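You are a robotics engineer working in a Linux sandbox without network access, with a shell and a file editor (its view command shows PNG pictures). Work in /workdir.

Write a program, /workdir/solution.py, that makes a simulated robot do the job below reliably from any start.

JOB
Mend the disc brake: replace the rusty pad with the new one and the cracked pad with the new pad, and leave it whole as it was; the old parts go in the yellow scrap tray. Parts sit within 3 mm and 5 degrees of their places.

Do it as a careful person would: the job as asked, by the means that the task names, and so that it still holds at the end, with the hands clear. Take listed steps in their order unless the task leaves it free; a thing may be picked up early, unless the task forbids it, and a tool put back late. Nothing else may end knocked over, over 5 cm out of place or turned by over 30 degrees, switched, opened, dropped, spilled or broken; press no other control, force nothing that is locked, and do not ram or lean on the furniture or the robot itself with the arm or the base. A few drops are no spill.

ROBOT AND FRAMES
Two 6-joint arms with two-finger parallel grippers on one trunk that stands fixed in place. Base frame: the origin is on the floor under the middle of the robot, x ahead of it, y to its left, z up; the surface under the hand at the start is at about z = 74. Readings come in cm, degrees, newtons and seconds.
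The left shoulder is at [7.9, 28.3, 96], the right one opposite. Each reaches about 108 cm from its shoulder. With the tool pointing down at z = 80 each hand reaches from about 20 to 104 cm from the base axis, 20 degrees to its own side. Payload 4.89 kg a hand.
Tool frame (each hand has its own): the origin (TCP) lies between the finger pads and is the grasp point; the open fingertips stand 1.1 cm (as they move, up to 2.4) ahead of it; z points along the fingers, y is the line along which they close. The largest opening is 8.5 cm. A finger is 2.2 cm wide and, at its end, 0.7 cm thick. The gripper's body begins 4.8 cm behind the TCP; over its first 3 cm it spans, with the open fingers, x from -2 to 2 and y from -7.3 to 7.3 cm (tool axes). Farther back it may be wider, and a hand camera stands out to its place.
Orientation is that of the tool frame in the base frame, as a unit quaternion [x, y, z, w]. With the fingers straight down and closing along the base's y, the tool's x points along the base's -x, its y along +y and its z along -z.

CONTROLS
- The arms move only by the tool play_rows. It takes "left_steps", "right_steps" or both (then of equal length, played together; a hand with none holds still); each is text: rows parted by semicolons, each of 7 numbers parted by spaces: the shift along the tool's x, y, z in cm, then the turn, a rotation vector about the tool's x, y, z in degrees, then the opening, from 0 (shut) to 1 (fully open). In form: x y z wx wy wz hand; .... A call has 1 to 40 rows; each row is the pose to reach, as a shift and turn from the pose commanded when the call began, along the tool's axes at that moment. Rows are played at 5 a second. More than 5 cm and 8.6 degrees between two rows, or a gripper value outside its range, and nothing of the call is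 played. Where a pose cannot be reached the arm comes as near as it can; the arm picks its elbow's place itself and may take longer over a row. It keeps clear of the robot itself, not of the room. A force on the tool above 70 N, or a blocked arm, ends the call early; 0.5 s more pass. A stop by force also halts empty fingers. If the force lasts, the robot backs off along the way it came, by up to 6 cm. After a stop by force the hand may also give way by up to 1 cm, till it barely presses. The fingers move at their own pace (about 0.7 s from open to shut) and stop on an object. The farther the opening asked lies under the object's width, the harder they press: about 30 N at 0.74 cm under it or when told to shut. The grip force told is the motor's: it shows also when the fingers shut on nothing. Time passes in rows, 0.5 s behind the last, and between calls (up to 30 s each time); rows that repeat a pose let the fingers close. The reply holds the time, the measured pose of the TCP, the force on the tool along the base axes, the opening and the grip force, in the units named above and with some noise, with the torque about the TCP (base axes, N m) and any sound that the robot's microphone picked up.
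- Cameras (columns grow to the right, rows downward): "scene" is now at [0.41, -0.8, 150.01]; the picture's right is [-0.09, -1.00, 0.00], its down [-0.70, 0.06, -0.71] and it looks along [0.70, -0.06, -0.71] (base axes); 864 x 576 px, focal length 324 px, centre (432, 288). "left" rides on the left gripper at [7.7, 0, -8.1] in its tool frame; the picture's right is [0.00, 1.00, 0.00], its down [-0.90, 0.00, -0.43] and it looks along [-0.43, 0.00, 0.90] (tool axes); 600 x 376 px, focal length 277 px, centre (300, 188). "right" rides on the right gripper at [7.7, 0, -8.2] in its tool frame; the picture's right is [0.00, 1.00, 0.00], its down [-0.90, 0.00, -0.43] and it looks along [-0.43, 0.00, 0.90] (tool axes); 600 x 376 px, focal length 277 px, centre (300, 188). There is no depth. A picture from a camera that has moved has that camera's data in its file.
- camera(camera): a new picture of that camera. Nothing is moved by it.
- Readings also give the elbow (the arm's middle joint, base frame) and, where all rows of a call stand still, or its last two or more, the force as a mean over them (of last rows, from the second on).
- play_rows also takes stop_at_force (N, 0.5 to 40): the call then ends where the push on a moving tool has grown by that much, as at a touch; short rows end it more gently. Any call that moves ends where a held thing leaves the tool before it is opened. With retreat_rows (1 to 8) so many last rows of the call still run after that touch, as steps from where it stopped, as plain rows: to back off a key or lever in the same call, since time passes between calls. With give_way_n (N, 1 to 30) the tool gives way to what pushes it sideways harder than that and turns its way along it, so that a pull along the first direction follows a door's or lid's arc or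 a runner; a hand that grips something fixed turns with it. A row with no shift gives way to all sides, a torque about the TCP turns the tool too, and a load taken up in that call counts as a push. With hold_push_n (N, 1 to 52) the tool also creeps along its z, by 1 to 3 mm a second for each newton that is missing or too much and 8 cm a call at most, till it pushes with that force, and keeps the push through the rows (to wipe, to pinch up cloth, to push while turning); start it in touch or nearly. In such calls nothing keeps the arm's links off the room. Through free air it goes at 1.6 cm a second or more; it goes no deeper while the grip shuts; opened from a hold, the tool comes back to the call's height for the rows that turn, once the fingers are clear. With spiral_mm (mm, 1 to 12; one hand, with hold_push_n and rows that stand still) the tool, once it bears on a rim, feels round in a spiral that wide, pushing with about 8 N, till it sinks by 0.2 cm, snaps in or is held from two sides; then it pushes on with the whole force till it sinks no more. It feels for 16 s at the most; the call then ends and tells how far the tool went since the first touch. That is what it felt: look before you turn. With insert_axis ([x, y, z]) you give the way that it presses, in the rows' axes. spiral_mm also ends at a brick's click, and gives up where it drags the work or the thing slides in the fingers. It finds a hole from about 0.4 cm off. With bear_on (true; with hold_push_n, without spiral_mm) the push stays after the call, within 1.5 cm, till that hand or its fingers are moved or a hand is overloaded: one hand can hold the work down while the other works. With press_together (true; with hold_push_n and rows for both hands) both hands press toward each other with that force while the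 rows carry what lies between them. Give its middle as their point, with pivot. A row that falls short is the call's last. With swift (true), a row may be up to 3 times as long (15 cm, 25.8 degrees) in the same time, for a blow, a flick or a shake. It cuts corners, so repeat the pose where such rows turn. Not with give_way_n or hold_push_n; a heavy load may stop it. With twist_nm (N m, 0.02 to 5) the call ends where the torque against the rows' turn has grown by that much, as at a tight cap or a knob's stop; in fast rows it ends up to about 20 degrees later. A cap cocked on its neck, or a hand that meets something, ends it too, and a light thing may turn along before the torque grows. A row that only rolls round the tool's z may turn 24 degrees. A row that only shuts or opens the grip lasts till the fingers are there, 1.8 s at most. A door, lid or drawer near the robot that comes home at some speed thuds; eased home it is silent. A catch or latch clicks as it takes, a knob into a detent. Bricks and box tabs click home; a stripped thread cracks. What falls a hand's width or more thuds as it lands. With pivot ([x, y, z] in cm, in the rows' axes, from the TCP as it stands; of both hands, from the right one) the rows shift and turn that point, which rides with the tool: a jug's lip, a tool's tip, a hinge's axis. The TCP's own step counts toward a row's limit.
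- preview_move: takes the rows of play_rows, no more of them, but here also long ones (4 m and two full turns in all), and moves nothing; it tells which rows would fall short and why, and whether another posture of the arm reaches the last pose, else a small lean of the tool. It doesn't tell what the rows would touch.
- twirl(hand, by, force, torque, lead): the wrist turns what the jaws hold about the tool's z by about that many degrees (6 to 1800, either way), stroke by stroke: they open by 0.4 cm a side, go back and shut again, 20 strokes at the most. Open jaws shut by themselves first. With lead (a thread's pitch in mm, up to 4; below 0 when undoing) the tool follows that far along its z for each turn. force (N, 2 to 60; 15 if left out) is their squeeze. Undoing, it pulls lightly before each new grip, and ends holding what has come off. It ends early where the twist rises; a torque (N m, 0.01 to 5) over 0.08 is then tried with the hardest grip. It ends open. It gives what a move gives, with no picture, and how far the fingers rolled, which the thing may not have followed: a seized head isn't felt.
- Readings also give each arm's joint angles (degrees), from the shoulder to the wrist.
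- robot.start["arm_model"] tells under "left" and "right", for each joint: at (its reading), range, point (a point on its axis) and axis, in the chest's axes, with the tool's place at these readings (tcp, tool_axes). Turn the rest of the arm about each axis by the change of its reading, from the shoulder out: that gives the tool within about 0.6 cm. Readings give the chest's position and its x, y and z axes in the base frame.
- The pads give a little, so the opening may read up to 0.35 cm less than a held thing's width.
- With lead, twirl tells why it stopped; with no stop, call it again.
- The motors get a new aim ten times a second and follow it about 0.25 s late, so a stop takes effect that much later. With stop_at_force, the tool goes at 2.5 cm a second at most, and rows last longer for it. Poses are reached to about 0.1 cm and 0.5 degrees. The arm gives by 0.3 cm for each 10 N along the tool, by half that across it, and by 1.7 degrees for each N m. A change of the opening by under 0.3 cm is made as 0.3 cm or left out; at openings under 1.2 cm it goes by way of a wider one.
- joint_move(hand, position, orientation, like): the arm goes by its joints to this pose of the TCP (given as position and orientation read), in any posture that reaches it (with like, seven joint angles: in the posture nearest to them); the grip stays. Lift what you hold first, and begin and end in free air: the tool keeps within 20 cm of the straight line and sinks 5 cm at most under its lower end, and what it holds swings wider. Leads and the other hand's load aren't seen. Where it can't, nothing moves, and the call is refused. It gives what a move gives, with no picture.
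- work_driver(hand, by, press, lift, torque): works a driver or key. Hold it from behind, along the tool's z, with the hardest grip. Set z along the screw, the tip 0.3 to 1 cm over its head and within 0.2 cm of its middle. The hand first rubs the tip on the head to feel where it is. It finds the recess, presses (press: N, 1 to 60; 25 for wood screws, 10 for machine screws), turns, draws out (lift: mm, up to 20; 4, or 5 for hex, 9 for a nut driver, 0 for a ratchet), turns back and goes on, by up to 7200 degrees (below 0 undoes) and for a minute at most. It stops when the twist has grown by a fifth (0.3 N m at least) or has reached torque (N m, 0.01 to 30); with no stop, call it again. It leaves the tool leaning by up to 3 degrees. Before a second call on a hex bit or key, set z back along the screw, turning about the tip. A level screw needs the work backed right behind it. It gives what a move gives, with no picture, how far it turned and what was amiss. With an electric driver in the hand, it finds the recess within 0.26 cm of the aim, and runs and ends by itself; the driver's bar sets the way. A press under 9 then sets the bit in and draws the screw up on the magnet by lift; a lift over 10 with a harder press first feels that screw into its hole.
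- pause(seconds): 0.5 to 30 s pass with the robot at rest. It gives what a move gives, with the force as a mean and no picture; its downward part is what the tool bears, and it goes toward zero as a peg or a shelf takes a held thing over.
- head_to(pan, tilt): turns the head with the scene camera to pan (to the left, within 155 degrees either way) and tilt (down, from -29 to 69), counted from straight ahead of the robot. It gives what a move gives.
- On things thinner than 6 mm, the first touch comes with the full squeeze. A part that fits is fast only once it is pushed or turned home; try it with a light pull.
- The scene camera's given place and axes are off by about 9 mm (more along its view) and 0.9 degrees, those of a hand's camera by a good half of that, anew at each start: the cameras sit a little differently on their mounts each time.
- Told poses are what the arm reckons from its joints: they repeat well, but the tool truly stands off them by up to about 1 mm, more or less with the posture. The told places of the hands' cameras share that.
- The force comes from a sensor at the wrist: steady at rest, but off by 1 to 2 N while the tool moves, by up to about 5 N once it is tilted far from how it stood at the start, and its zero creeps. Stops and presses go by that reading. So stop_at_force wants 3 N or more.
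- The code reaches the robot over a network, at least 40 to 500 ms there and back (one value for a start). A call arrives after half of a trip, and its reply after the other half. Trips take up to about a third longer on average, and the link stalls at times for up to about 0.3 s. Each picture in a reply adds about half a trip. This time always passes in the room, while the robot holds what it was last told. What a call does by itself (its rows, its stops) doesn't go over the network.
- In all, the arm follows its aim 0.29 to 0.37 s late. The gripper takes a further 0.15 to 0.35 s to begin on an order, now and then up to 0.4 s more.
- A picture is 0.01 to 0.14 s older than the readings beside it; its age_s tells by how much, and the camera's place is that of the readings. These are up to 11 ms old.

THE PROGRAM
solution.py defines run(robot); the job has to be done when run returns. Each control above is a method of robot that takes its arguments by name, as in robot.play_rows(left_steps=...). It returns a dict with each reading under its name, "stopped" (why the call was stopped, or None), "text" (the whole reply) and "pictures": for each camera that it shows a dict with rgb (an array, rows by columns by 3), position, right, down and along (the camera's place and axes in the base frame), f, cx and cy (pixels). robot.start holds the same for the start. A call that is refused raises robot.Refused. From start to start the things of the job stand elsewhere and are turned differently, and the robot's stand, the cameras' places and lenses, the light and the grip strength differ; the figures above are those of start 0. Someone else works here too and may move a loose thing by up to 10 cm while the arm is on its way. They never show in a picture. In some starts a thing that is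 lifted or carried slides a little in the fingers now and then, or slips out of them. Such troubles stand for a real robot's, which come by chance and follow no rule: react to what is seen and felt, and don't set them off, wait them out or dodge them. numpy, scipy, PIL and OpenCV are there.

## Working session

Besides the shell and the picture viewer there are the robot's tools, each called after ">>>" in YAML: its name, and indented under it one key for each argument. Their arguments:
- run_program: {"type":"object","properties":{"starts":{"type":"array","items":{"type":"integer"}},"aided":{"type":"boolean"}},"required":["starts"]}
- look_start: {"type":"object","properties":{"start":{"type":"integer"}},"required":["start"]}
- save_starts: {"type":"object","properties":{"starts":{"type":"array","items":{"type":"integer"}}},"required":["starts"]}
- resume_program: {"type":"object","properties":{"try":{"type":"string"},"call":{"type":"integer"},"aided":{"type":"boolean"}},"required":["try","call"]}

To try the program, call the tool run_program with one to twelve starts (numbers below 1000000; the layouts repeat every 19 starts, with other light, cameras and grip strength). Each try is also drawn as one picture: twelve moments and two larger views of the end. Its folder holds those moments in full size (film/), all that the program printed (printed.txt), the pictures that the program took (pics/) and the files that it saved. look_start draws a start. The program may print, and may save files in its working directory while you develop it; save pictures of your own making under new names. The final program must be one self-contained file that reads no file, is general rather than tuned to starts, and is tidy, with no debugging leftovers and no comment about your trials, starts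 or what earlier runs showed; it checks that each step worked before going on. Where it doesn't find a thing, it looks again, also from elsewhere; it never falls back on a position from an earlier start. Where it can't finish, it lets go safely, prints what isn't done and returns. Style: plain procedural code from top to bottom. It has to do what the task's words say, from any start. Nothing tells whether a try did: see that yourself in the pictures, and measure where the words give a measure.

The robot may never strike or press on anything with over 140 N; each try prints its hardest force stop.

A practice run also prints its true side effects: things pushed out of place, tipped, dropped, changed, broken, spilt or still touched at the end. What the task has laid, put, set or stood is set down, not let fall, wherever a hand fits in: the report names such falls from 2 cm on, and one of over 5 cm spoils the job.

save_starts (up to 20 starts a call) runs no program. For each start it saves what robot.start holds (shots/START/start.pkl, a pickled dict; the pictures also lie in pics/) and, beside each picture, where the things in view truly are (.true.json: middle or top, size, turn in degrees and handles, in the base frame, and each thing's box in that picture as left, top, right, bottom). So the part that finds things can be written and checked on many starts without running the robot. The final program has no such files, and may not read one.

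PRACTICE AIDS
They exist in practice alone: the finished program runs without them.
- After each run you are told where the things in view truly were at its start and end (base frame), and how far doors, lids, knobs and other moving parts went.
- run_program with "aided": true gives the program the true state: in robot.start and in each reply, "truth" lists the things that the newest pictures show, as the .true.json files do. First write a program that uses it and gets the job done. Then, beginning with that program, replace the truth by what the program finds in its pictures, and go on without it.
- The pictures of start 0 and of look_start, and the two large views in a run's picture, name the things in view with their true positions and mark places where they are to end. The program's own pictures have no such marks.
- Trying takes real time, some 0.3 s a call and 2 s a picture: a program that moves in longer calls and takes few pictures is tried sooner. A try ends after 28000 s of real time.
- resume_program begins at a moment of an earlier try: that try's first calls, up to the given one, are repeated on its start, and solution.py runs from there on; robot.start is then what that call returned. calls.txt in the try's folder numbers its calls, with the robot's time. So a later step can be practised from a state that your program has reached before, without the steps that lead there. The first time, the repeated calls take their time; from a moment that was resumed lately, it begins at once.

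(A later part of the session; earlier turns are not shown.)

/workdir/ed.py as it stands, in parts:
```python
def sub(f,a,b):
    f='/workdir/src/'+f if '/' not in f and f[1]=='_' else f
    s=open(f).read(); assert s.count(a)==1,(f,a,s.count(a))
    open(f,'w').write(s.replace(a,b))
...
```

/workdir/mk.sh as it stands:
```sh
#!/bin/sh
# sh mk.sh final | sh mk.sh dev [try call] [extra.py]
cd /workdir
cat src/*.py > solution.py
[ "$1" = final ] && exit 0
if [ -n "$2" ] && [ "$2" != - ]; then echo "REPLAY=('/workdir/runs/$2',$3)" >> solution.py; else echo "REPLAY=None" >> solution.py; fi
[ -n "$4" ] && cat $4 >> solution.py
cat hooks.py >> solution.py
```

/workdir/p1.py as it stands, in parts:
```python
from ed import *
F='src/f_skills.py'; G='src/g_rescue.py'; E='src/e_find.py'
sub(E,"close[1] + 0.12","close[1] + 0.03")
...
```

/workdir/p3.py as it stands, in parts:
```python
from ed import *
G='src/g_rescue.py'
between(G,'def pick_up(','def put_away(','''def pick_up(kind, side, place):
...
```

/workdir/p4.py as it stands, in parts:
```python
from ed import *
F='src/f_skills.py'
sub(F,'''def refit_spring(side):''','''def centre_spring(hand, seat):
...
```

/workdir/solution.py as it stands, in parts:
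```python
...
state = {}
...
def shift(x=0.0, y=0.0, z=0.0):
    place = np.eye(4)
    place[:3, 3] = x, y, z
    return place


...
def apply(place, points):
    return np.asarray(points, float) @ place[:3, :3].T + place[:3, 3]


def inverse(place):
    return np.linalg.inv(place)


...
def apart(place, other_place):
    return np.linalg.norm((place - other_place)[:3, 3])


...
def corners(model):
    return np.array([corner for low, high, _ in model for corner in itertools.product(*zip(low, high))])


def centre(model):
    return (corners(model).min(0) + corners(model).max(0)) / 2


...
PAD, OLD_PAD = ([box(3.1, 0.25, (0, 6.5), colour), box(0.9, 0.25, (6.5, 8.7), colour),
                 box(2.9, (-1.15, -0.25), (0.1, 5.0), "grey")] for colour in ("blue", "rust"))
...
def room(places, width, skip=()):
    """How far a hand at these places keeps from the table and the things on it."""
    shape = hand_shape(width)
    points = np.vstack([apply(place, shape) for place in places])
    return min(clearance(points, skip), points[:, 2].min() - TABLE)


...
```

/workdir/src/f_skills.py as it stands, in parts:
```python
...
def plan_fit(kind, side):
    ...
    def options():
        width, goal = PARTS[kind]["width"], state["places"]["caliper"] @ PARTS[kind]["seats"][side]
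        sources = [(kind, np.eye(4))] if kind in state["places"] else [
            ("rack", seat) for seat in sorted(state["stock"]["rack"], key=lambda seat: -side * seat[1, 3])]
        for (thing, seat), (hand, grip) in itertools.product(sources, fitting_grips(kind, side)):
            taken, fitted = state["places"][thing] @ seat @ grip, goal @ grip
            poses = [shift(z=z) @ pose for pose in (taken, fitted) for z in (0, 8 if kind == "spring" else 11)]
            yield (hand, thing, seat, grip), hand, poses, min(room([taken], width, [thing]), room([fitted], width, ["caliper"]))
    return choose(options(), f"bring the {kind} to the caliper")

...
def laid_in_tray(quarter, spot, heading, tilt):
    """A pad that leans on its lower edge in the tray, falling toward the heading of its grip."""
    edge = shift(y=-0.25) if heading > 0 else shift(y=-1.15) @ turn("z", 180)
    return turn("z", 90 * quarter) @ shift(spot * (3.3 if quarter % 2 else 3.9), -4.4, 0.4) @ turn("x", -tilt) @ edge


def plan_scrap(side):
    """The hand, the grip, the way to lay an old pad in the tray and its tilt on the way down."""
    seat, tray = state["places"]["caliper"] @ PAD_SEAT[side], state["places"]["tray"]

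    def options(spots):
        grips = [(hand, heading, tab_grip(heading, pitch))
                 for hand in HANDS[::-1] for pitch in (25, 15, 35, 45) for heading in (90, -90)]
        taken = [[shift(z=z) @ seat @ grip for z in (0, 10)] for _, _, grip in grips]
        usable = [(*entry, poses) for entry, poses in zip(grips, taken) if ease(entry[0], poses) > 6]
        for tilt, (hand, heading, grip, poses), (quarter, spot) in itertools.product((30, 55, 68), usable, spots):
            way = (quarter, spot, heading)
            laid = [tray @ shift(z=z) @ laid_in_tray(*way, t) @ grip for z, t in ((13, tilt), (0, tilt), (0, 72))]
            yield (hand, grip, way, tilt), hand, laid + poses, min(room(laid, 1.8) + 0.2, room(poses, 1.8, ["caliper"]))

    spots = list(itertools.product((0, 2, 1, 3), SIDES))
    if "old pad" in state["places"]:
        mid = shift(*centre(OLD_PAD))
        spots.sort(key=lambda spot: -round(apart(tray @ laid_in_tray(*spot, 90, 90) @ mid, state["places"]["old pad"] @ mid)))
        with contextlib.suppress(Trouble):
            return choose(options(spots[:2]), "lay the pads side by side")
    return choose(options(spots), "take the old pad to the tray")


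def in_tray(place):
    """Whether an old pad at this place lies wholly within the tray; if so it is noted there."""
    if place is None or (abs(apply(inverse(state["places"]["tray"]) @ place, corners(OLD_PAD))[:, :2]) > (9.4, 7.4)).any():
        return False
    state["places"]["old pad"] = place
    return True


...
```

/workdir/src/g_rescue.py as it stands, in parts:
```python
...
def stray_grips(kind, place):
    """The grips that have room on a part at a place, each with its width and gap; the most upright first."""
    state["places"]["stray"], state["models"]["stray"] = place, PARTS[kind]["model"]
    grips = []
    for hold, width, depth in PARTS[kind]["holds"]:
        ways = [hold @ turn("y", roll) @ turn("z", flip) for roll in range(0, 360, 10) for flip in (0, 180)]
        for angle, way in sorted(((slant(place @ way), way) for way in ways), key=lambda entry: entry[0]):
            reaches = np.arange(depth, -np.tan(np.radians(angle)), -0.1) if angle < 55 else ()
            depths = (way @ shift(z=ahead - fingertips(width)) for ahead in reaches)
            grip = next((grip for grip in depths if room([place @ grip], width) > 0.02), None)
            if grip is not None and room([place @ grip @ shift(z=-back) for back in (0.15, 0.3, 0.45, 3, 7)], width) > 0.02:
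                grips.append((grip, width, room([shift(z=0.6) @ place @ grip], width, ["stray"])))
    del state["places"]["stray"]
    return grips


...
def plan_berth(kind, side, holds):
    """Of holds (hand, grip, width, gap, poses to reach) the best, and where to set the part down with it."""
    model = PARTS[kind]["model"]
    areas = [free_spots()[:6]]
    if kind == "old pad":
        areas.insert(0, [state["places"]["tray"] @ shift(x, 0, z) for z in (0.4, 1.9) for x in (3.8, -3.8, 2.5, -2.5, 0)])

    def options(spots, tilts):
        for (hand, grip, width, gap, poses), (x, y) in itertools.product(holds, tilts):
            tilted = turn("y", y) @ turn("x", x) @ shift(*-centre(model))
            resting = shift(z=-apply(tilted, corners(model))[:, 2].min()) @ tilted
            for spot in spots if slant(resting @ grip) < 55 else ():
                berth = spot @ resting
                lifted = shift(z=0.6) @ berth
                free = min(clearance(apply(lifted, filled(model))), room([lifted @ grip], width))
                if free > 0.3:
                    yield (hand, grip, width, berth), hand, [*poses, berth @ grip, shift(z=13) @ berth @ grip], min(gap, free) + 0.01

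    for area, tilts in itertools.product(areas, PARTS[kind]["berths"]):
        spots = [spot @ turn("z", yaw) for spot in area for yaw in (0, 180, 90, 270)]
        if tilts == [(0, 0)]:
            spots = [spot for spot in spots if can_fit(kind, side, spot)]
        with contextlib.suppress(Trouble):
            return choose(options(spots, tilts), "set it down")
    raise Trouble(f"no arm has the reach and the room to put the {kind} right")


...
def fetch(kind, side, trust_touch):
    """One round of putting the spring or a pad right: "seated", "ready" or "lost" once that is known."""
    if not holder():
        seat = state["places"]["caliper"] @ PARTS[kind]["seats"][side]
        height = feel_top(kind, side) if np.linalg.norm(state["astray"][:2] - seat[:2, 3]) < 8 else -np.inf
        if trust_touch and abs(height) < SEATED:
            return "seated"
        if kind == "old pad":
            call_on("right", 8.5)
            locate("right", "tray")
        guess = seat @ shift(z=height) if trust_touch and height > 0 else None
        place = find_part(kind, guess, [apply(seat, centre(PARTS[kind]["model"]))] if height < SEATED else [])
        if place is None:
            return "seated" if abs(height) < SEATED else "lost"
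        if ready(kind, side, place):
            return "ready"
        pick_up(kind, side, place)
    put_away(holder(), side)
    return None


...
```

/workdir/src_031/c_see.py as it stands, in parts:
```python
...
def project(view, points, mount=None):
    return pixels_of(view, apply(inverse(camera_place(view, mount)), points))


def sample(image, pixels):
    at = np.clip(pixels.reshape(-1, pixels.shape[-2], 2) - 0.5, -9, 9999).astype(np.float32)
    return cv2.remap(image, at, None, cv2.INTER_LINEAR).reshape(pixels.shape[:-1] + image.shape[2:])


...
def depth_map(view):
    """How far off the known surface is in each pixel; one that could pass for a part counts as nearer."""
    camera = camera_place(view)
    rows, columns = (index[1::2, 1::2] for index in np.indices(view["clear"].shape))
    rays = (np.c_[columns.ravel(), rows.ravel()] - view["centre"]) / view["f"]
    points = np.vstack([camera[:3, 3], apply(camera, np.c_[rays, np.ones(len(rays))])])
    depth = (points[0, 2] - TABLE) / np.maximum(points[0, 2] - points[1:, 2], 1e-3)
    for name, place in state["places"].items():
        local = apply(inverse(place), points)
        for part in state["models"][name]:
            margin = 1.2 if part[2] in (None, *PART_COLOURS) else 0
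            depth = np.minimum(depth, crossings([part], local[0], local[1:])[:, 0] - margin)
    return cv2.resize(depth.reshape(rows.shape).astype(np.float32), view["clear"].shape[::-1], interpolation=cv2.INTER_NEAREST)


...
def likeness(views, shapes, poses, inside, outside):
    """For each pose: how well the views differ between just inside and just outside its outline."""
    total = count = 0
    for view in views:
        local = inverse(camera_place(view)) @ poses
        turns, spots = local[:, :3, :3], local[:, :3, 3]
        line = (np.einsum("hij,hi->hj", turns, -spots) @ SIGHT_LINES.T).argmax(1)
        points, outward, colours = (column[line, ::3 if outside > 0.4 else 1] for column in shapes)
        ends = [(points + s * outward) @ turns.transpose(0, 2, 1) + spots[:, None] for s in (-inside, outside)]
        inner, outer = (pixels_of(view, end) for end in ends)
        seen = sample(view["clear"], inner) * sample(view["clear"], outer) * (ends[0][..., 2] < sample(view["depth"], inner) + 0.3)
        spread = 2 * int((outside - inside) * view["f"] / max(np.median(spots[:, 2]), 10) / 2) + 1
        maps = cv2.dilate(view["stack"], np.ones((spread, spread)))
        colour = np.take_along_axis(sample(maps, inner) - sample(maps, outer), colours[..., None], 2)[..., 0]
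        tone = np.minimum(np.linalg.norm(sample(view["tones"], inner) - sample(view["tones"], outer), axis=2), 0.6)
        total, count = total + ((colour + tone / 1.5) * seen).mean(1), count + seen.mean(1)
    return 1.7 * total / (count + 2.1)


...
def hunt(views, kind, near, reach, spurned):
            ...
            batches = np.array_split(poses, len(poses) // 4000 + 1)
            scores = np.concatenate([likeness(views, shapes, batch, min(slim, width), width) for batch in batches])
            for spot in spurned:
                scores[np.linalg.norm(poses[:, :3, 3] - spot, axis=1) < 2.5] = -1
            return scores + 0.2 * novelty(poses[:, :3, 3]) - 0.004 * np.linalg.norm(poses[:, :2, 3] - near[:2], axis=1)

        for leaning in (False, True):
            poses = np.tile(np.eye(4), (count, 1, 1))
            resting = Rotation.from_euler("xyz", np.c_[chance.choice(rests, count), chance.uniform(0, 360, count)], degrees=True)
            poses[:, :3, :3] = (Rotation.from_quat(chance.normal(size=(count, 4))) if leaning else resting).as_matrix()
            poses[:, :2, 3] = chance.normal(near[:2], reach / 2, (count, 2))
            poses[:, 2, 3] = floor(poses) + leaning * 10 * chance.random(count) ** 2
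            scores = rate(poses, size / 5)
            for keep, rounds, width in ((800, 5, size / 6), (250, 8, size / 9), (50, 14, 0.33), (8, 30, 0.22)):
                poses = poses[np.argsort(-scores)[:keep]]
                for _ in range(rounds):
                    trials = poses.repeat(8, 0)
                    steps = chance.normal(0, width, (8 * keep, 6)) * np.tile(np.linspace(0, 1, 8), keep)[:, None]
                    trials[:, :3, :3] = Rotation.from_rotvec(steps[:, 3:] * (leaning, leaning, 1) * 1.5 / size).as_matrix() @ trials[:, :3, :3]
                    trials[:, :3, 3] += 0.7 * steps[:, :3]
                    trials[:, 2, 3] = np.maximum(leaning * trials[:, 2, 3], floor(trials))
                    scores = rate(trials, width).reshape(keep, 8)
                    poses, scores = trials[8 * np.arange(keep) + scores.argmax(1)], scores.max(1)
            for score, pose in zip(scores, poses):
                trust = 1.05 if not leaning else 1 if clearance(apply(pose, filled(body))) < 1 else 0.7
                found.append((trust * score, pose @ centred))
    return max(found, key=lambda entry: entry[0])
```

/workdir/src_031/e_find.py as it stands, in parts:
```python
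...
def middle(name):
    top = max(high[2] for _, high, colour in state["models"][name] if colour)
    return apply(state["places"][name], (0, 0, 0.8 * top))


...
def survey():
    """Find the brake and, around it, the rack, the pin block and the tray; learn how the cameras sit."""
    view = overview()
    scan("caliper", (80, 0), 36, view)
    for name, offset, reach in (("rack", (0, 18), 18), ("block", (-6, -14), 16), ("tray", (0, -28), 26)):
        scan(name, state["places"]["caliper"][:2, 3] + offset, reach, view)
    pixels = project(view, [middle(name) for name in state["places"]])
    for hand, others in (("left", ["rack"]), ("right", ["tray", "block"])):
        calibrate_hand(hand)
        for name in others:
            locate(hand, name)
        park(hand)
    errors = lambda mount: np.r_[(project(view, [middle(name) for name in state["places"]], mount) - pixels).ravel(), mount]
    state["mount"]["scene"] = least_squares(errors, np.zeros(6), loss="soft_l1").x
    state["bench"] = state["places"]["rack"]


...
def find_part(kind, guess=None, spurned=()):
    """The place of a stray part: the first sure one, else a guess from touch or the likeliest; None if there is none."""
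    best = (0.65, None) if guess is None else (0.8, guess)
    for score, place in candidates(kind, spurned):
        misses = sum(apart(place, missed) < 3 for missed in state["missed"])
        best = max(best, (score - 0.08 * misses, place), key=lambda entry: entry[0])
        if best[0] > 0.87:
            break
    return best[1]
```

```bash
cd /workdir; cat > p5.py <<'EOF'
from ed import *
C='src/c_see.py'; E='src/e_find.py'; F='src/f_skills.py'; G='src/g_rescue.py'
sub(C,'''    return cv2.resize(depth.reshape(rows.shape).astype(np.float32), view["clear"].shape[::-1], interpolation=cv2.INTER_NEAREST)
''','''    depth = depth.reshape(rows.shape).astype(np.float32)
    return cv2.resize(depth, view["clear"].shape[::-1], interpolation=cv2.INTER_NEAREST)
''')
sub(C,'''        seen = sample(view["clear"], inner) * sample(view["clear"], outer) * (ends[0][..., 2] < sample(view["depth"], inner) + 0.3)
''','''        unhidden = ends[0][..., 2] < sample(view["depth"], inner) + 0.3
        seen = sample(view["clear"], inner) * sample(view["clear"], outer) * unhidden
''')
sub(C,'''            resting = Rotation.from_euler("xyz", np.c_[chance.choice(rests, count), chance.uniform(0, 360, count)], degrees=True)
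''','''            angles = np.c_[chance.choice(rests, count), chance.uniform(0, 360, count)]
            resting = Rotation.from_euler("xyz", angles, degrees=True)
''')
sub(C,'''                    trials[:, :3, :3] = Rotation.from_rotvec(steps[:, 3:] * (leaning, leaning, 1) * 1.5 / size).as_matrix() @ trials[:, :3, :3]
''','''                    spins = Rotation.from_rotvec(steps[:, 3:] * (leaning, leaning, 1) * 1.5 / size)
                    trials[:, :3, :3] = spins.as_matrix() @ trials[:, :3, :3]
''')
sub(E,'''    errors = lambda mount: np.r_[(project(view, [middle(name) for name in state["places"]], mount) - pixels).ravel(), mount]
''','''    middles = [middle(name) for name in state["places"]]
    errors = lambda mount: np.r_[(project(view, middles, mount) - pixels).ravel(), mount]
''')
sub(E,'''"""The place of a stray part: the first sure one, else a guess from touch or the likeliest; None if there is none."""''','''"""The place of a stray part: the first sure one, else a guess from touch or the likeliest, else None."""''')
sub(F,'''            yield (hand, thing, seat, grip), hand, poses, min(room([taken], width, [thing]), room([fitted], width, ["caliper"]))
''','''            gap = min(room([taken], width, [thing]), room([fitted], width, ["caliper"]))
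            yield (hand, thing, seat, grip), hand, poses, gap
''')
sub(F,'''        mid = shift(*centre(OLD_PAD))
        spots.sort(key=lambda spot: -round(apart(tray @ laid_in_tray(*spot, 90, 90) @ mid, state["places"]["old pad"] @ mid)))
''','''        mid = shift(*centre(OLD_PAD))
        first = state["places"]["old pad"] @ mid
        spots.sort(key=lambda spot: -round(apart(tray @ laid_in_tray(*spot, 90, 90) @ mid, first)))
''')
sub(F,'''    if place is None or (abs(apply(inverse(state["places"]["tray"]) @ place, corners(OLD_PAD))[:, :2]) > (9.4, 7.4)).any():
        return False
''','''    if place is None:
        return False
    if (abs(apply(inverse(state["places"]["tray"]) @ place, corners(OLD_PAD))[:, :2]) > (9.4, 7.4)).any():
        return False
''')
sub(G,'''            if grip is not None and room([place @ grip @ shift(z=-back) for back in (0.15, 0.3, 0.45, 3, 7)], width) > 0.02:
''','''            way_in = [] if grip is None else [place @ grip @ shift(z=-back) for back in (0.15, 0.3, 0.45, 3, 7)]
            if way_in and room(way_in, width) > 0.02:
''')
sub(G,'''        areas.insert(0, [state["places"]["tray"] @ shift(x, 0, z) for z in (0.4, 1.9) for x in (3.8, -3.8, 2.5, -2.5, 0)])
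''','''        tray = state["places"]["tray"]
        areas.insert(0, [tray @ shift(x, 0, z) for z in (0.4, 1.9) for x in (3.8, -3.8, 2.5, -2.5, 0)])
''')
sub(G,'''                    yield (hand, grip, width, berth), hand, [*poses, berth @ grip, shift(z=13) @ berth @ grip], min(gap, free) + 0.01
''','''                    way = [*poses, berth @ grip, shift(z=13) @ berth @ grip]
                    yield (hand, grip, width, berth), hand, way, min(gap, free) + 0.01
''')
EOF
python p5.py; sh mk.sh dev; awk 'length>120{print FILENAME": "FNR}' src/*.py; python -c "import ast;ast.parse(open('solution.py').read())"; rm -rf src_033; cp -r src src_033; df -h /workdir | tail -1
```

```text
/dev/vda        252G  9.7G   72G  12% /
```

>>> run_program:
  starts: [200,201,202,203,204,205,206,207,208,209,210,211]

```text
start 200: the program ran to its end; ended at 1139 s after 432 calls; force stops 0; side effects: none; picture: runs/033_start200/film.png
truly, at the start (base frame, cm): red brake caliper middle [78.7, 11.4, 78.6], turned 84.0 degrees; new pad middle [81.5, 30.4, 78.9], turned 90.0 degrees; new pad middle [81.5, 24.6, 78.9], turned -90.0 degrees; pad spring middle [78.7, 11.4, 83.4], turned -96.0 degrees; pad pin middle [76.7, 10.8, 82.4], turned -96.0 degrees; pad pin middle [80.7, 10.4, 82.4], turned -96.0 degrees; rusty pad middle [78.9, 12.7, 81.1], turned 84.0 degrees; cracked pad middle [78.6, 10.0, 81.1], turned -96.0 degrees; yellow scrap tray top [84.2, -24.4, 74.4], turned -105.0 degrees; dowel pin middle [69.0, -42.0, 75.9], turned -90.0 degrees; relief plunger middle [74.0, -42.0, 75.6], turned -90.0 degrees; dowel pin middle [69.0, -46.0, 75.9], turned -90.0 degrees; yellow scrap tray middle [84.2, -24.4, 75.5], turned -105.0 degrees; relief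 spring middle [74.0, -46.0, 75.8], turned -90.0 degrees; idler spindle middle [69.0, -50.5, 76.2], turned -90.0 degrees; drive gear middle [74.0, -50.5, 78.2], turned -90.0 degrees
truly, at the end (base frame, cm): red brake caliper middle [79.0, 11.4, 78.6], turned 84.0 degrees; new pad middle [79.2, 12.8, 81.1], turned 84.0 degrees; new pad middle [78.9, 10.0, 81.1], turned -96.0 degrees; pad spring middle [79.1, 11.4, 83.4], turned -97.0 degrees; pad pin middle [76.9, 10.9, 82.4], turned 172.0 degrees; pad pin middle [80.9, 10.4, 82.4], turned 173.0 degrees; rusty pad middle [88.1, -25.2, 75.1], turned -105.0 degrees; cracked pad middle [80.6, -23.0, 75.1], turned 75.0 degrees; yellow scrap tray top [84.2, -24.4, 74.4], turned -105.0 degrees; idler spindle middle [69.0, -50.5, 76.2], turned -90.0 degrees; drive gear middle [74.0, -50.5, 78.2], turned -90.0 degrees
the brake is mended
#432 end t=1139 real 1060

start 201: the program ran to its end; ended at 1149 s after 446 calls; force stops 0; side effects: none; picture: runs/033_start201/film.png
truly, at the start (base frame, cm): red brake caliper middle [85.0, 5.3, 78.6], turned 105.0 degrees; new pad middle [81.5, 25.4, 78.9], turned 90.0 degrees; new pad middle [81.5, 19.6, 78.9], turned -90.0 degrees; pad spring middle [85.0, 5.3, 83.4], turned -75.0 degrees; pad pin middle [83.3, 4.0, 82.4], turned -75.0 degrees; pad pin middle [87.2, 5.1, 82.4], turned -75.0 degrees; rusty pad middle [84.7, 6.7, 81.1], turned 105.0 degrees; cracked pad middle [85.4, 4.0, 81.1], turned -75.0 degrees; yellow scrap tray top [82.2, -22.4, 74.4], turned -80.0 degrees; yellow scrap tray middle [82.2, -22.4, 75.5], turned -80.0 degrees; dowel pin middle [69.0, -47.0, 75.9], turned -90.0 degrees; relief plunger middle [74.0,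 -47.0, 75.6], turned -90.0 degrees; dowel pin middle [69.0, -51.0, 75.9], turned -90.0 degrees; relief spring middle [74.0, -51.0, 75.8], turned -90.0 degrees
truly, at the end (base frame, cm): red brake caliper middle [85.2, 5.4, 78.6], turned 104.0 degrees; new pad middle [84.9, 6.7, 81.1], turned 105.0 degrees; new pad middle [85.5, 4.1, 81.1], turned -75.0 degrees; pad spring middle [85.2, 5.4, 83.4], turned -75.0 degrees; pad pin middle [83.5, 4.1, 82.4], turned 15.0 degrees; pad pin middle [87.3, 5.2, 82.4], turned -166.0 degrees; rusty pad middle [78.5, -23.8, 75.1], turned -82.0 degrees; cracked pad middle [85.9, -22.3, 75.1], turned 98.0 degrees; yellow scrap tray top [82.2, -22.4, 74.4], turned -80.0 degrees; dowel pin middle [69.0, -47.0, 75.9], turned -90.0 degrees; dowel pin middle [69.0, -51.0, 75.9], turned -90.0 degrees; idler spindle middle [69.0, -55.5, 76.2], turned -90.0 degrees; drive gear middle [74.0, -55.5, 78.2], turned -90.0 degrees; relief plunger middle [74.0, -47.0, 75.6], turned -90.0 degrees
the brake is mended
#446 end t=1149 real 1079

start 202: the program ran to its end; ended at 1148 s after 438 calls; force stops 0; side effects: none; picture: runs/033_start202/film.png
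truly, at the start (base frame, cm): red brake caliper middle [83.6, -1.9, 78.6], turned 86.0 degrees; new pad middle [81.5, 15.4, 78.9], turned 90.0 degrees; new pad middle [81.5, 9.6, 78.9], turned -90.0 degrees; pad spring middle [83.6, -1.9, 83.4], turned -94.0 degrees; pad pin middle [81.6, -2.6, 82.4], turned -94.0 degrees; pad pin middle [85.6, -2.9, 82.4], turned -94.0 degrees; rusty pad middle [83.7, -0.6, 81.1], turned 86.0 degrees; cracked pad middle [83.5, -3.3, 81.1], turned -94.0 degrees; yellow scrap tray top [84.4, -32.9, 74.4], turned -114.0 degrees
truly, at the end (base frame, cm): red brake caliper middle [83.8, -1.9, 78.6], turned 86.0 degrees; new pad middle [83.9, -0.5, 81.1], turned 86.0 degrees; new pad middle [83.7, -3.3, 81.1], turned -94.0 degrees; pad spring middle [83.9, -1.9, 83.4], turned -94.0 degrees; pad pin middle [81.8, -2.6, 82.4], turned 52.0 degrees; pad pin middle [85.8, -2.8, 82.4], turned 175.0 degrees; rusty pad middle [88.1, -34.3, 75.1], turned -112.0 degrees; cracked pad middle [81.1, -30.8, 75.1], turned 68.0 degrees; yellow scrap tray top [84.4, -32.9, 74.4], turned -114.0 degrees; dowel pin middle [69.0, -57.0, 75.9], turned -90.0 degrees; dowel pin middle [69.0, -61.0, 75.9], turned -90.0 degrees; relief plunger middle [74.0, -57.0, 75.6], turned -90.0 degrees; idler spindle middle [69.0, -65.5, 76.2], turned -90.0 degrees; relief spring middle [74.0, -61.0, 75.8], turned -90.0 degrees; drive gear middle [74.0, -65.5, 78.2], turned -90.0 degrees
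the brake is mended
#438 end t=1147 real 1073

start 203: the program ran to its end; ended at 1107 s after 434 calls; force stops 0; side effects: none; picture: runs/033_start203/film.png
truly, at the start (base frame, cm): red brake caliper middle [78.2, 10.9, 78.6], turned 90.0 degrees; new pad middle [81.5, 35.4, 78.9], turned 90.0 degrees; new pad middle [81.5, 29.6, 78.9], turned -90.0 degrees; pad spring middle [78.2, 10.9, 83.4], turned -90.0 degrees; pad pin middle [76.2, 10.1, 82.4], turned -90.0 degrees; pad pin middle [80.2, 10.1, 82.4], turned -90.0 degrees; rusty pad middle [78.2, 12.3, 81.1], turned 90.0 degrees; cracked pad middle [78.2, 9.5, 81.1], turned -90.0 degrees; yellow scrap tray top [79.0, -15.7, 74.4], turned -92.0 degrees; dowel pin middle [69.0, -37.0, 75.9], turned -90.0 degrees; yellow scrap tray middle [79.0, -15.7, 75.5], turned -92.0 degrees; relief plunger middle [74.0, -37.0, 75.6], turned -90.0 degrees; dowel pin middle [69.0, -41.0, 75.9], turned -90.0 degrees; relief spring middle [74.0, -41.0, 75.8], turned -90.0 degrees; idler spindle middle [69.0, -45.5, 76.2], turned -90.0 degrees; drive gear middle [74.0, -45.5, 78.2], turned -90.0 degrees
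truly, at the end (base frame, cm): red brake caliper middle [78.4, 10.9, 78.6], turned 91.0 degrees; new pad middle [78.4, 12.3, 81.1], turned 90.0 degrees; new pad middle [78.5, 9.5, 81.1], turned -90.0 degrees; pad spring middle [78.5, 11.0, 83.4], turned -90.0 degrees; pad pin middle [76.4, 10.2, 82.4], turned 1.0 degrees; pad pin middle [80.4, 10.2, 82.4], turned 1.0 degrees; rusty pad middle [75.2, -15.6, 75.1], turned -101.0 degrees; cracked pad middle [83.0, -15.4, 75.1], turned -92.0 degrees; yellow scrap tray top [79.0, -15.7, 74.4], turned -92.0 degrees; idler spindle middle [69.0, -45.5, 76.2], turned -90.0 degrees; dowel pin middle [69.0, -41.0, 75.9], turned -90.0 degrees; dowel pin middle [69.0, -37.0, 75.9], turned -90.0 degrees; drive gear middle [74.0, -45.5, 78.2], turned -90.0 degrees; relief plunger middle [74.0, -37.0, 75.6], turned -90.0 degrees
the brake is mended
#434 end t=1107 real 1040

start 204: the program ran to its end; ended at 1061 s after 438 calls; force stops 0; side effects: none; picture: runs/033_start204/film.png
truly, at the start (base frame, cm): red brake caliper middle [82.3, 8.4, 78.6], turned 86.0 degrees; new pad middle [91.5, 25.4, 78.9], turned 90.0 degrees; new pad middle [91.5, 19.6, 78.9], turned -90.0 degrees; pad spring middle [82.3, 8.4, 83.4], turned -94.0 degrees; pad pin middle [80.2, 7.8, 82.4], turned -94.0 degrees; pad pin middle [84.2, 7.5, 82.4], turned -94.0 degrees; rusty pad middle [82.4, 9.8, 81.1], turned 86.0 degrees; cracked pad middle [82.2, 7.0, 81.1], turned -94.0 degrees; yellow scrap tray top [84.1, -28.7, 74.4], turned -96.0 degrees; yellow scrap tray middle [84.1, -28.7, 75.5], turned -96.0 degrees
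truly, at the end (base frame, cm): red brake caliper middle [82.5, 8.5, 78.6], turned 87.0 degrees; new pad middle [82.7, 9.9, 81.1], turned 86.0 degrees; new pad middle [82.4, 7.1, 81.1], turned -94.0 degrees; pad spring middle [82.5, 8.4, 83.4], turned -95.0 degrees; pad pin middle [80.5, 7.9, 82.4], turned 174.0 degrees; pad pin middle [84.4, 7.6, 82.4], turned 175.0 degrees; rusty pad middle [80.3, -28.9, 75.1], turned 81.0 degrees; cracked pad middle [88.2, -28.9, 75.1], turned -77.0 degrees; yellow scrap tray top [84.1, -28.7, 74.4], turned -96.0 degrees; idler spindle middle [79.0, -55.5, 76.2], turned -90.0 degrees
the brake is mended
#438 end t=1061 real 982

start 205: the program ran to its end; ended at 1170 s after 454 calls; force stops 0; side effects: none; picture: runs/033_start205/film.png
truly, at the start (base frame, cm): red brake caliper middle [87.5, 10.9, 78.6], turned 94.0 degrees; new pad middle [86.5, 30.4, 78.9], turned 90.0 degrees; new pad middle [86.5, 24.6, 78.9], turned -90.0 degrees; pad spring middle [87.5, 10.9, 83.4], turned -86.0 degrees; pad pin middle [85.6, 10.0, 82.4], turned -86.0 degrees; rusty pad middle [87.4, 12.3, 81.1], turned 94.0 degrees; yellow scrap tray top [84.2, -21.2, 74.4], turned -84.0 degrees; yellow scrap tray middle [84.2, -21.2, 75.5], turned -84.0 degrees; dowel pin middle [74.0, -42.0, 75.9], turned -90.0 degrees
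truly, at the end (base frame, cm): red brake caliper middle [87.8, 11.1, 78.6], turned 93.0 degrees; new pad middle [87.6, 12.4, 81.1], turned 94.0 degrees; new pad middle [87.9, 9.7, 81.1], turned -86.0 degrees; pad spring middle [87.8, 11.1, 83.4], turned -87.0 degrees; pad pin middle [85.8, 10.2, 82.4], turned 6.0 degrees; pad pin middle [89.8, 10.5, 82.4], turned 6.0 degrees; rusty pad middle [80.3, -21.6, 75.1], turned -84.0 degrees; cracked pad middle [88.2, -21.6, 75.1], turned -84.0 degrees; yellow scrap tray top [84.2, -21.2, 74.4], turned -84.0 degrees; idler spindle middle [74.0, -50.5, 76.2], turned -90.0 degrees; drive gear middle [79.0, -50.5, 78.2], turned -90.0 degrees
the brake is mended
#454 end t=1170 real 1119

start 206: the program ran to its end; ended at 1127 s after 440 calls; force stops 0; side effects: none; picture: runs/033_start206/film.png
truly, at the start (base frame, cm): red brake caliper middle [80.6, 19.0, 78.6], turned 82.0 degrees; new pad middle [86.5, 35.4, 78.9], turned 90.0 degrees; new pad middle [86.5, 29.6, 78.9], turned -90.0 degrees; pad spring middle [80.6, 19.0, 83.4], turned -98.0 degrees; pad pin middle [78.5, 18.5, 82.4], turned -98.0 degrees; pad pin middle [82.5, 18.0, 82.4], turned -98.0 degrees; rusty pad middle [80.8, 20.4, 81.1], turned 82.0 degrees; cracked pad middle [80.4, 17.6, 81.1], turned -98.0 degrees; yellow scrap tray top [80.0, -13.9, 74.4], turned -77.0 degrees; yellow scrap tray middle [80.0, -13.9, 75.5], turned -77.0 degrees; dowel pin middle [74.0, -37.0, 75.9], turned -90.0 degrees; relief plunger middle [79.0, -37.0, 75.6], turned -90.0 degrees; dowel pin middle [74.0, -41.0, 75.9], turned -90.0 degrees; relief spring middle [79.0, -41.0, 75.8], turned -90.0 degrees; idler spindle middle [74.0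, -45.5, 76.2], turned -90.0 degrees; drive gear middle [79.0, -45.5, 78.2], turned -90.0 degrees
truly, at the end (base frame, cm): red brake caliper middle [80.8, 19.1, 78.6], turned 82.0 degrees; new pad middle [81.1, 20.5, 81.1], turned 82.0 degrees; new pad middle [80.6, 17.7, 81.1], turned -98.0 degrees; pad spring middle [80.9, 19.0, 83.4], turned -98.0 degrees; pad pin middle [78.8, 18.6, 82.4], turned 15.0 degrees; pad pin middle [82.7, 18.1, 82.4], turned -4.0 degrees; rusty pad middle [76.5, -15.2, 75.1], turned 105.0 degrees; cracked pad middle [84.1, -13.8, 75.1], turned -75.0 degrees; yellow scrap tray top [80.0, -13.9, 74.4], turned -77.0 degrees; idler spindle middle [74.0, -45.5, 76.2], turned -90.0 degrees; dowel pin middle [74.0, -37.0, 75.9], turned -90.0 degrees; drive gear middle [79.0, -45.5, 78.2], turned -90.0 degrees; relief plunger middle [79.0, -37.0, 75.6], turned -90.0 degrees
take out the spring: the spring doesn't stand on the table as it should
the brake is mended
#440 end t=1127 real 1044

start 207: the program ran to its end; ended at 1175 s after 464 calls; force stops 0; side effects: none; picture: runs/033_start207/film.png
truly, at the start (base frame, cm): red brake caliper middle [86.2, 4.3, 78.6], turned 92.0 degrees; new pad middle [81.5, 25.4, 78.9], turned 90.0 degrees; new pad middle [81.5, 19.6, 78.9], turned -90.0 degrees; pad spring middle [86.2, 4.3, 83.4], turned -88.0 degrees; pad pin middle [84.2, 3.4, 82.4], turned -88.0 degrees; pad pin middle [88.2, 3.6, 82.4], turned -88.0 degrees; rusty pad middle [86.1, 5.7, 81.1], turned 92.0 degrees; cracked pad middle [86.2, 2.9, 81.1], turned -88.0 degrees; yellow scrap tray top [85.9, -29.1, 74.4], turned -51.0 degrees; dowel pin middle [69.0, -47.0, 75.9], turned -90.0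 degrees; relief plunger middle [74.0, -47.0, 75.6], turned -90.0 degrees; yellow scrap tray middle [85.9, -29.1, 75.5], turned -51.0 degrees; dowel pin middle [69.0, -51.0, 75.9], turned -90.0 degrees; relief spring middle [74.0, -51.0, 75.8], turned -90.0 degrees; idler spindle middle [69.0, -55.5, 76.2], turned -90.0 degrees; drive gear middle [74.0, -55.5, 78.2], turned -90.0 degrees
truly, at the end (base frame, cm): red brake caliper middle [86.5, 4.4, 78.6], turned 92.0 degrees; new pad middle [86.4, 5.8, 81.1], turned 92.0 degrees; new pad middle [86.6, 3.0, 81.1], turned -88.0 degrees; pad spring middle [86.5, 4.4, 83.4], turned -88.0 degrees; pad pin middle [84.5, 3.6, 82.4], turned 3.0 degrees; pad pin middle [88.5, 3.7, 82.4], turned 3.0 degrees; rusty pad middle [83.3, -31.9, 75.1], turned 131.0 degrees; cracked pad middle [89.8, -27.5, 75.1], turned -49.0 degrees; yellow scrap tray top [85.9, -29.1, 74.4], turned -51.0 degrees; dowel pin middle [69.0, -47.0, 75.9], turned -90.0 degrees; dowel pin middle [69.0, -51.0, 75.9], turned -90.0 degrees; idler spindle middle [69.0, -55.5, 76.2], turned -90.0 degrees; drive gear middle [74.0, -55.5, 78.2], turned -90.0 degrees; relief spring middle [74.0, -51.0, 75.8], turned -90.0 degrees
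put the first old pad in the tray: the old pad slipped out of the fingers
the brake is mended
#464 end t=1174 real 1099

start 208: the program ran to its end; ended at 1144 s after 432 calls; force stops 0; side effects: none; picture: runs/033_start208/film.png
truly, at the start (base frame, cm): red brake caliper middle [83.2, 9.5, 78.6], turned 96.0 degrees; new pad middle [81.5, 25.4, 78.9], turned 90.0 degrees; new pad middle [81.5, 19.6, 78.9], turned -90.0 degrees; pad spring middle [83.2, 9.5, 83.4], turned -84.0 degrees; pad pin middle [81.3, 8.5, 82.4], turned -84.0 degrees; pad pin middle [85.2, 8.9, 82.4], turned -84.0 degrees; rusty pad middle [83.0, 10.8, 81.1], turned 96.0 degrees; cracked pad middle [83.3, 8.1, 81.1], turned -84.0 degrees; yellow scrap tray top [84.5, -22.9, 74.4], turned -127.0 degrees; dowel pin middle [69.0, -47.0, 75.9], turned -90.0 degrees; relief plunger middle [74.0, -47.0, 75.6], turned -90.0 degrees; yellow scrap tray middle [84.5, -22.9, 75.5], turned -127.0 degrees; dowel pin middle [69.0, -51.0, 75.9], turned -90.0 degrees
truly, at the end (base frame, cm): red brake caliper middle [83.4, 9.5, 78.6], turned 99.0 degrees; new pad middle [83.3, 10.9, 81.1], turned 96.0 degrees; new pad middle [83.6, 8.2, 81.1], turned -84.0 degrees; pad spring middle [83.4, 9.5, 83.4], turned -84.0 degrees; pad pin middle [81.5, 8.5, 82.4], turned -177.0 degrees; pad pin middle [85.5, 9.0, 82.4], turned 7.0 degrees; rusty pad middle [87.7, -25.0, 75.1], turned -126.0 degrees; cracked pad middle [81.6, -20.2, 75.1], turned 54.0 degrees; yellow scrap tray top [84.5, -22.9, 74.4], turned -127.0 degrees; dowel pin middle [69.0, -51.0, 75.9], turned -90.0 degrees; idler spindle middle [69.0, -55.5, 76.2], turned -90.0 degrees; drive gear middle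 [74.0, -55.5, 78.2], turned -90.0 degrees
the brake is mended
#432 end t=1144 real 1068

start 209: the program ran to its end; ended at 1115 s after 443 calls; force stops 0; side effects: none; picture: runs/033_start209/film.png
truly, at the start (base frame, cm): red brake caliper middle [79.2, 14.1, 78.6], turned 84.0 degrees; new pad middle [81.5, 30.4, 78.9], turned 90.0 degrees; new pad middle [81.5, 24.6, 78.9], turned -90.0 degrees; pad spring middle [79.2, 14.1, 83.4], turned -96.0 degrees; pad pin middle [77.2, 13.5, 82.4], turned -96.0 degrees; rusty pad middle [79.4, 15.4, 81.1], turned 84.0 degrees; cracked pad middle [79.1, 12.7, 81.1], turned -96.0 degrees; yellow scrap tray top [73.6, -23.2, 74.4], turned -83.0 degrees; yellow scrap tray middle [73.6, -23.2, 75.5], turned -83.0 degrees; dowel pin middle [69.0, -42.0, 75.9], turned -90.0 degrees; relief plunger middle [74.0, -42.0, 75.6], turned -90.0 degrees; dowel pin middle [69.0, -46.0, 75.9], turned -90.0 degrees
truly, at the end (base frame, cm): red brake caliper middle [79.5, 14.2, 78.6], turned 84.0 degrees; new pad middle [79.6, 15.6, 81.1], turned 84.0 degrees; new pad middle [79.4, 12.8, 81.1], turned -96.0 degrees; pad spring middle [79.6, 14.3, 83.4], turned -96.0 degrees; pad pin middle [77.4, 13.7, 82.4], turned 174.0 degrees; pad pin middle [81.4, 13.3, 82.4], turned 173.0 degrees; rusty pad middle [69.7, -24.2, 75.1], turned 96.0 degrees; cracked pad middle [77.4, -23.2, 75.1], turned -84.0 degrees; yellow scrap tray top [73.6, -23.2, 74.4], turned -83.0 degrees; idler spindle middle [69.0, -50.5, 76.2], turned -90.0 degrees; drive gear middle [74.0, -50.5, 78.2], turned -90.0 degrees
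the brake is mended
#443 end t=1115 real 1056

start 210: the program ran to its end; ended at 1118 s after 444 calls; force stops 0; side effects: none; picture: runs/033_start210/film.png
truly, at the start (base frame, cm): red brake caliper middle [83.8, 12.2, 78.6], turned 111.0 degrees; new pad middle [81.5, 30.4, 78.9], turned 90.0 degrees; new pad middle [81.5, 24.6, 78.9], turned -90.0 degrees; pad spring middle [83.8, 12.2, 83.4], turned -69.0 degrees; pad pin middle [82.2, 10.8, 82.4], turned -69.0 degrees; pad pin middle [86.0, 12.2, 82.4], turned -69.0 degrees; rusty pad middle [83.3, 13.5, 81.1], turned 111.0 degrees; cracked pad middle [84.3, 10.9, 81.1], turned -69.0 degrees; yellow scrap tray top [85.4, -6.9, 74.4], turned -92.0 degrees; dowel pin middle [69.0, -42.0, 75.9], turned -90.0 degrees; yellow scrap tray middle [85.4, -6.9, 75.5], turned -92.0 degrees; relief plunger middle [74.0, -42.0, 75.6], turned -90.0 degrees; dowel pin middle [69.0, -46.0, 75.9], turned -90.0 degrees
truly, at the end (base frame, cm): red brake caliper middle [84.0, 12.3, 78.6], turned 112.0 degrees; new pad middle [83.6, 13.5, 81.1], turned 110.0 degrees; new pad middle [84.5, 10.9, 81.1], turned -69.0 degrees; pad spring middle [84.0, 12.3, 83.4], turned -69.0 degrees; pad pin middle [82.4, 10.9, 82.4], turned -161.0 degrees; pad pin middle [86.1, 12.2, 82.4], turned 23.0 degrees; rusty pad middle [86.0, -10.4, 75.1], turned -3.0 degrees; cracked pad middle [86.1, -3.6, 75.1], turned 162.0 degrees; yellow scrap tray top [85.4, -6.9, 74.4], turned -92.0 degrees; dowel pin middle [69.0, -46.0, 75.9], turned -90.0 degrees; idler spindle middle [69.0, -50.5, 76.2], turned -90.0 degrees; dowel pin middle [69.0, -42.0, 75.9], turned -90.0 degrees; drive gear middle [74.0,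 -50.5, 78.2], turned -90.0 degrees; relief spring middle [74.0, -46.0, 75.8], turned -90.0 degrees
the brake is mended
#444 end t=1118 real 1043

start 211: the program ran to its end; ended at 1115 s after 443 calls; force stops 0; side effects: none; picture: runs/033_start211/film.png
truly, at the start (base frame, cm): red brake caliper middle [83.8, 13.0, 78.6], turned 69.0 degrees; new pad middle [86.5, 30.4, 78.9], turned 90.0 degrees; new pad middle [86.5, 24.6, 78.9], turned -90.0 degrees; pad spring middle [83.8, 13.0, 83.4], turned -111.0 degrees; pad pin middle [81.7, 13.0, 82.4], turned -111.0 degrees; pad pin middle [85.4, 11.5, 82.4], turned -111.0 degrees; rusty pad middle [84.3, 14.3, 81.1], turned 69.0 degrees; cracked pad middle [83.3, 11.7, 81.1], turned -111.0 degrees; yellow scrap tray top [89.5, -20.6, 74.4], turned -59.0 degrees; dowel pin middle [74.0, -42.0, 75.9], turned -90.0 degrees; yellow scrap tray middle [89.5, -20.6, 75.5], turned -59.0 degrees; relief plunger middle [79.0, -42.0, 75.6], turned -90.0 degrees; dowel pin middle [74.0, -46.0, 75.9], turned -90.0 degrees; relief spring middle [79.0, -46.0, 75.8], turned -90.0 degrees; idler spindle middle [74.0, -50.5, 76.2], turned -90.0 degrees
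truly, at the end (base frame, cm): red brake caliper middle [84.0, 13.0, 78.6], turned 69.0 degrees; new pad middle [84.5, 14.3, 81.1], turned 69.0 degrees; new pad middle [83.6, 11.7, 81.1], turned -111.0 degrees; pad spring middle [84.1, 13.0, 83.4], turned -111.0 degrees; pad pin middle [81.9, 13.1, 82.4], turned 158.0 degrees; pad pin middle [85.6, 11.6, 82.4], turned -20.0 degrees; rusty pad middle [86.4, -23.1, 75.1], turned 122.0 degrees; cracked pad middle [93.1, -18.9, 75.1], turned -58.0 degrees; yellow scrap tray top [89.5, -20.6, 74.4], turned -59.0 degrees; drive gear middle [79.0, -50.5, 78.2], turned -90.0 degrees
the brake is mended
#443 end t=1114 real 1041
```

View /workdir/runs/033_start207/film.png

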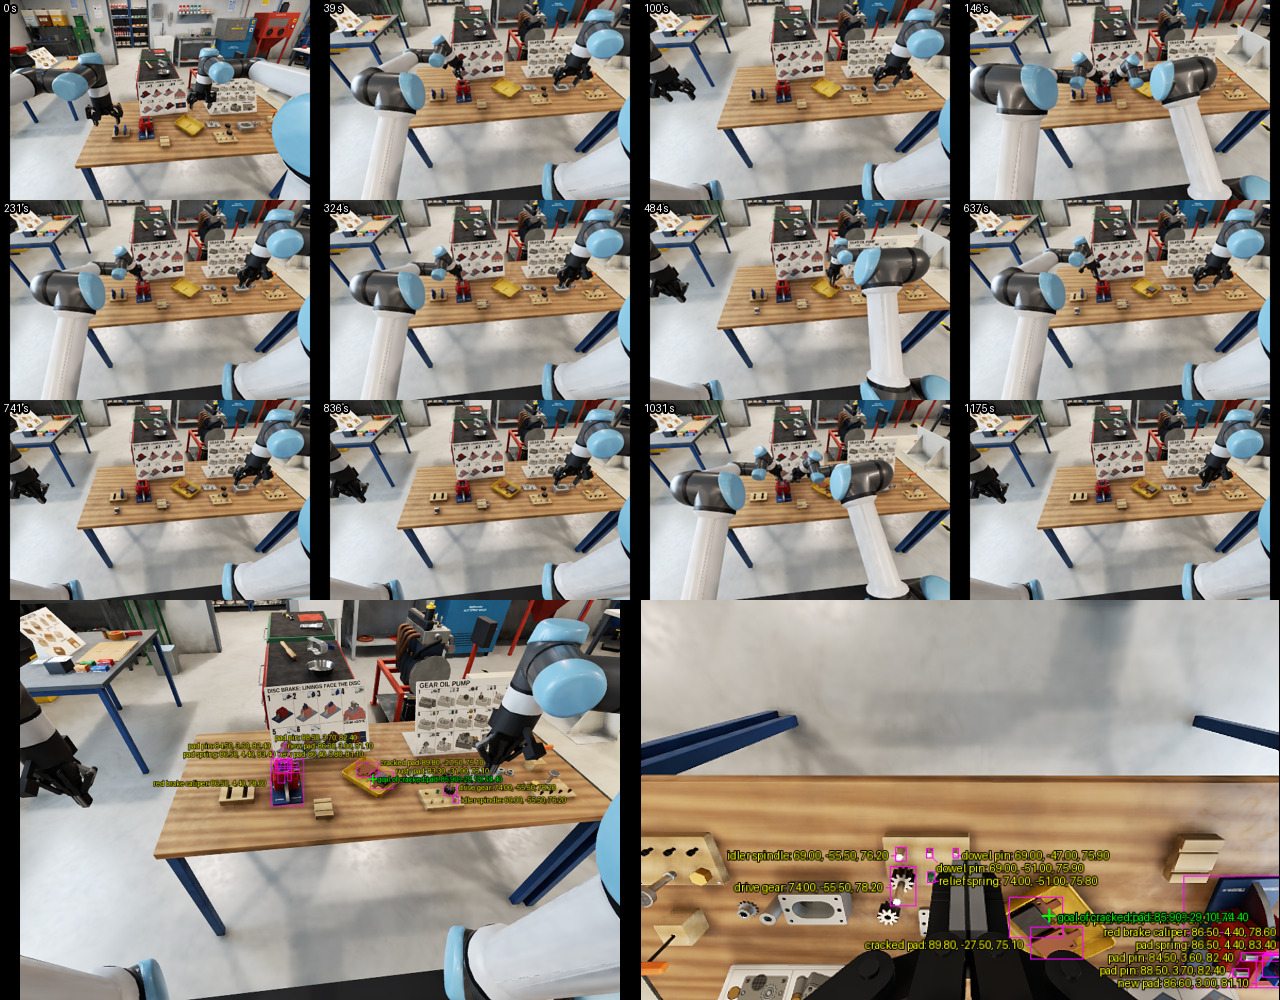

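```bash
cd /workdir; grep -n "lower\|hunt\|fetch\|inhand" runs/033_start206/trace.txt | sed -n 3,9p | cut -c1-150; sh mk.sh final; grep -n "open(\|pickle\|truth\|print(" solution.py; md5sum solution.py
```

```text
137:#146   lower 1.18
139:#148 == fetch spring 0 True t=361
142:#160   hunt spring n3 r7 1.41 [73.58 32.65 75.6 ] sl0 nov1
143:#160   fetch ready
156:#177   lower -0.07
162:#194   hunt old pad n3 r7 1.18 [ 76.53 -15.16  75.12] sl93 nov1
190:#227   lower -0.01
1596:            print(f"while fetching the {kind}: {trouble}")
1643:            print(f"while looking round: {trouble}")
1657:            print(f"{name}: {trouble}")
1694:    print("not done: " + "; ".join(undone) if undone else "the brake is mended")
b581de4867f06f5120bd395549d85457  solution.py
```

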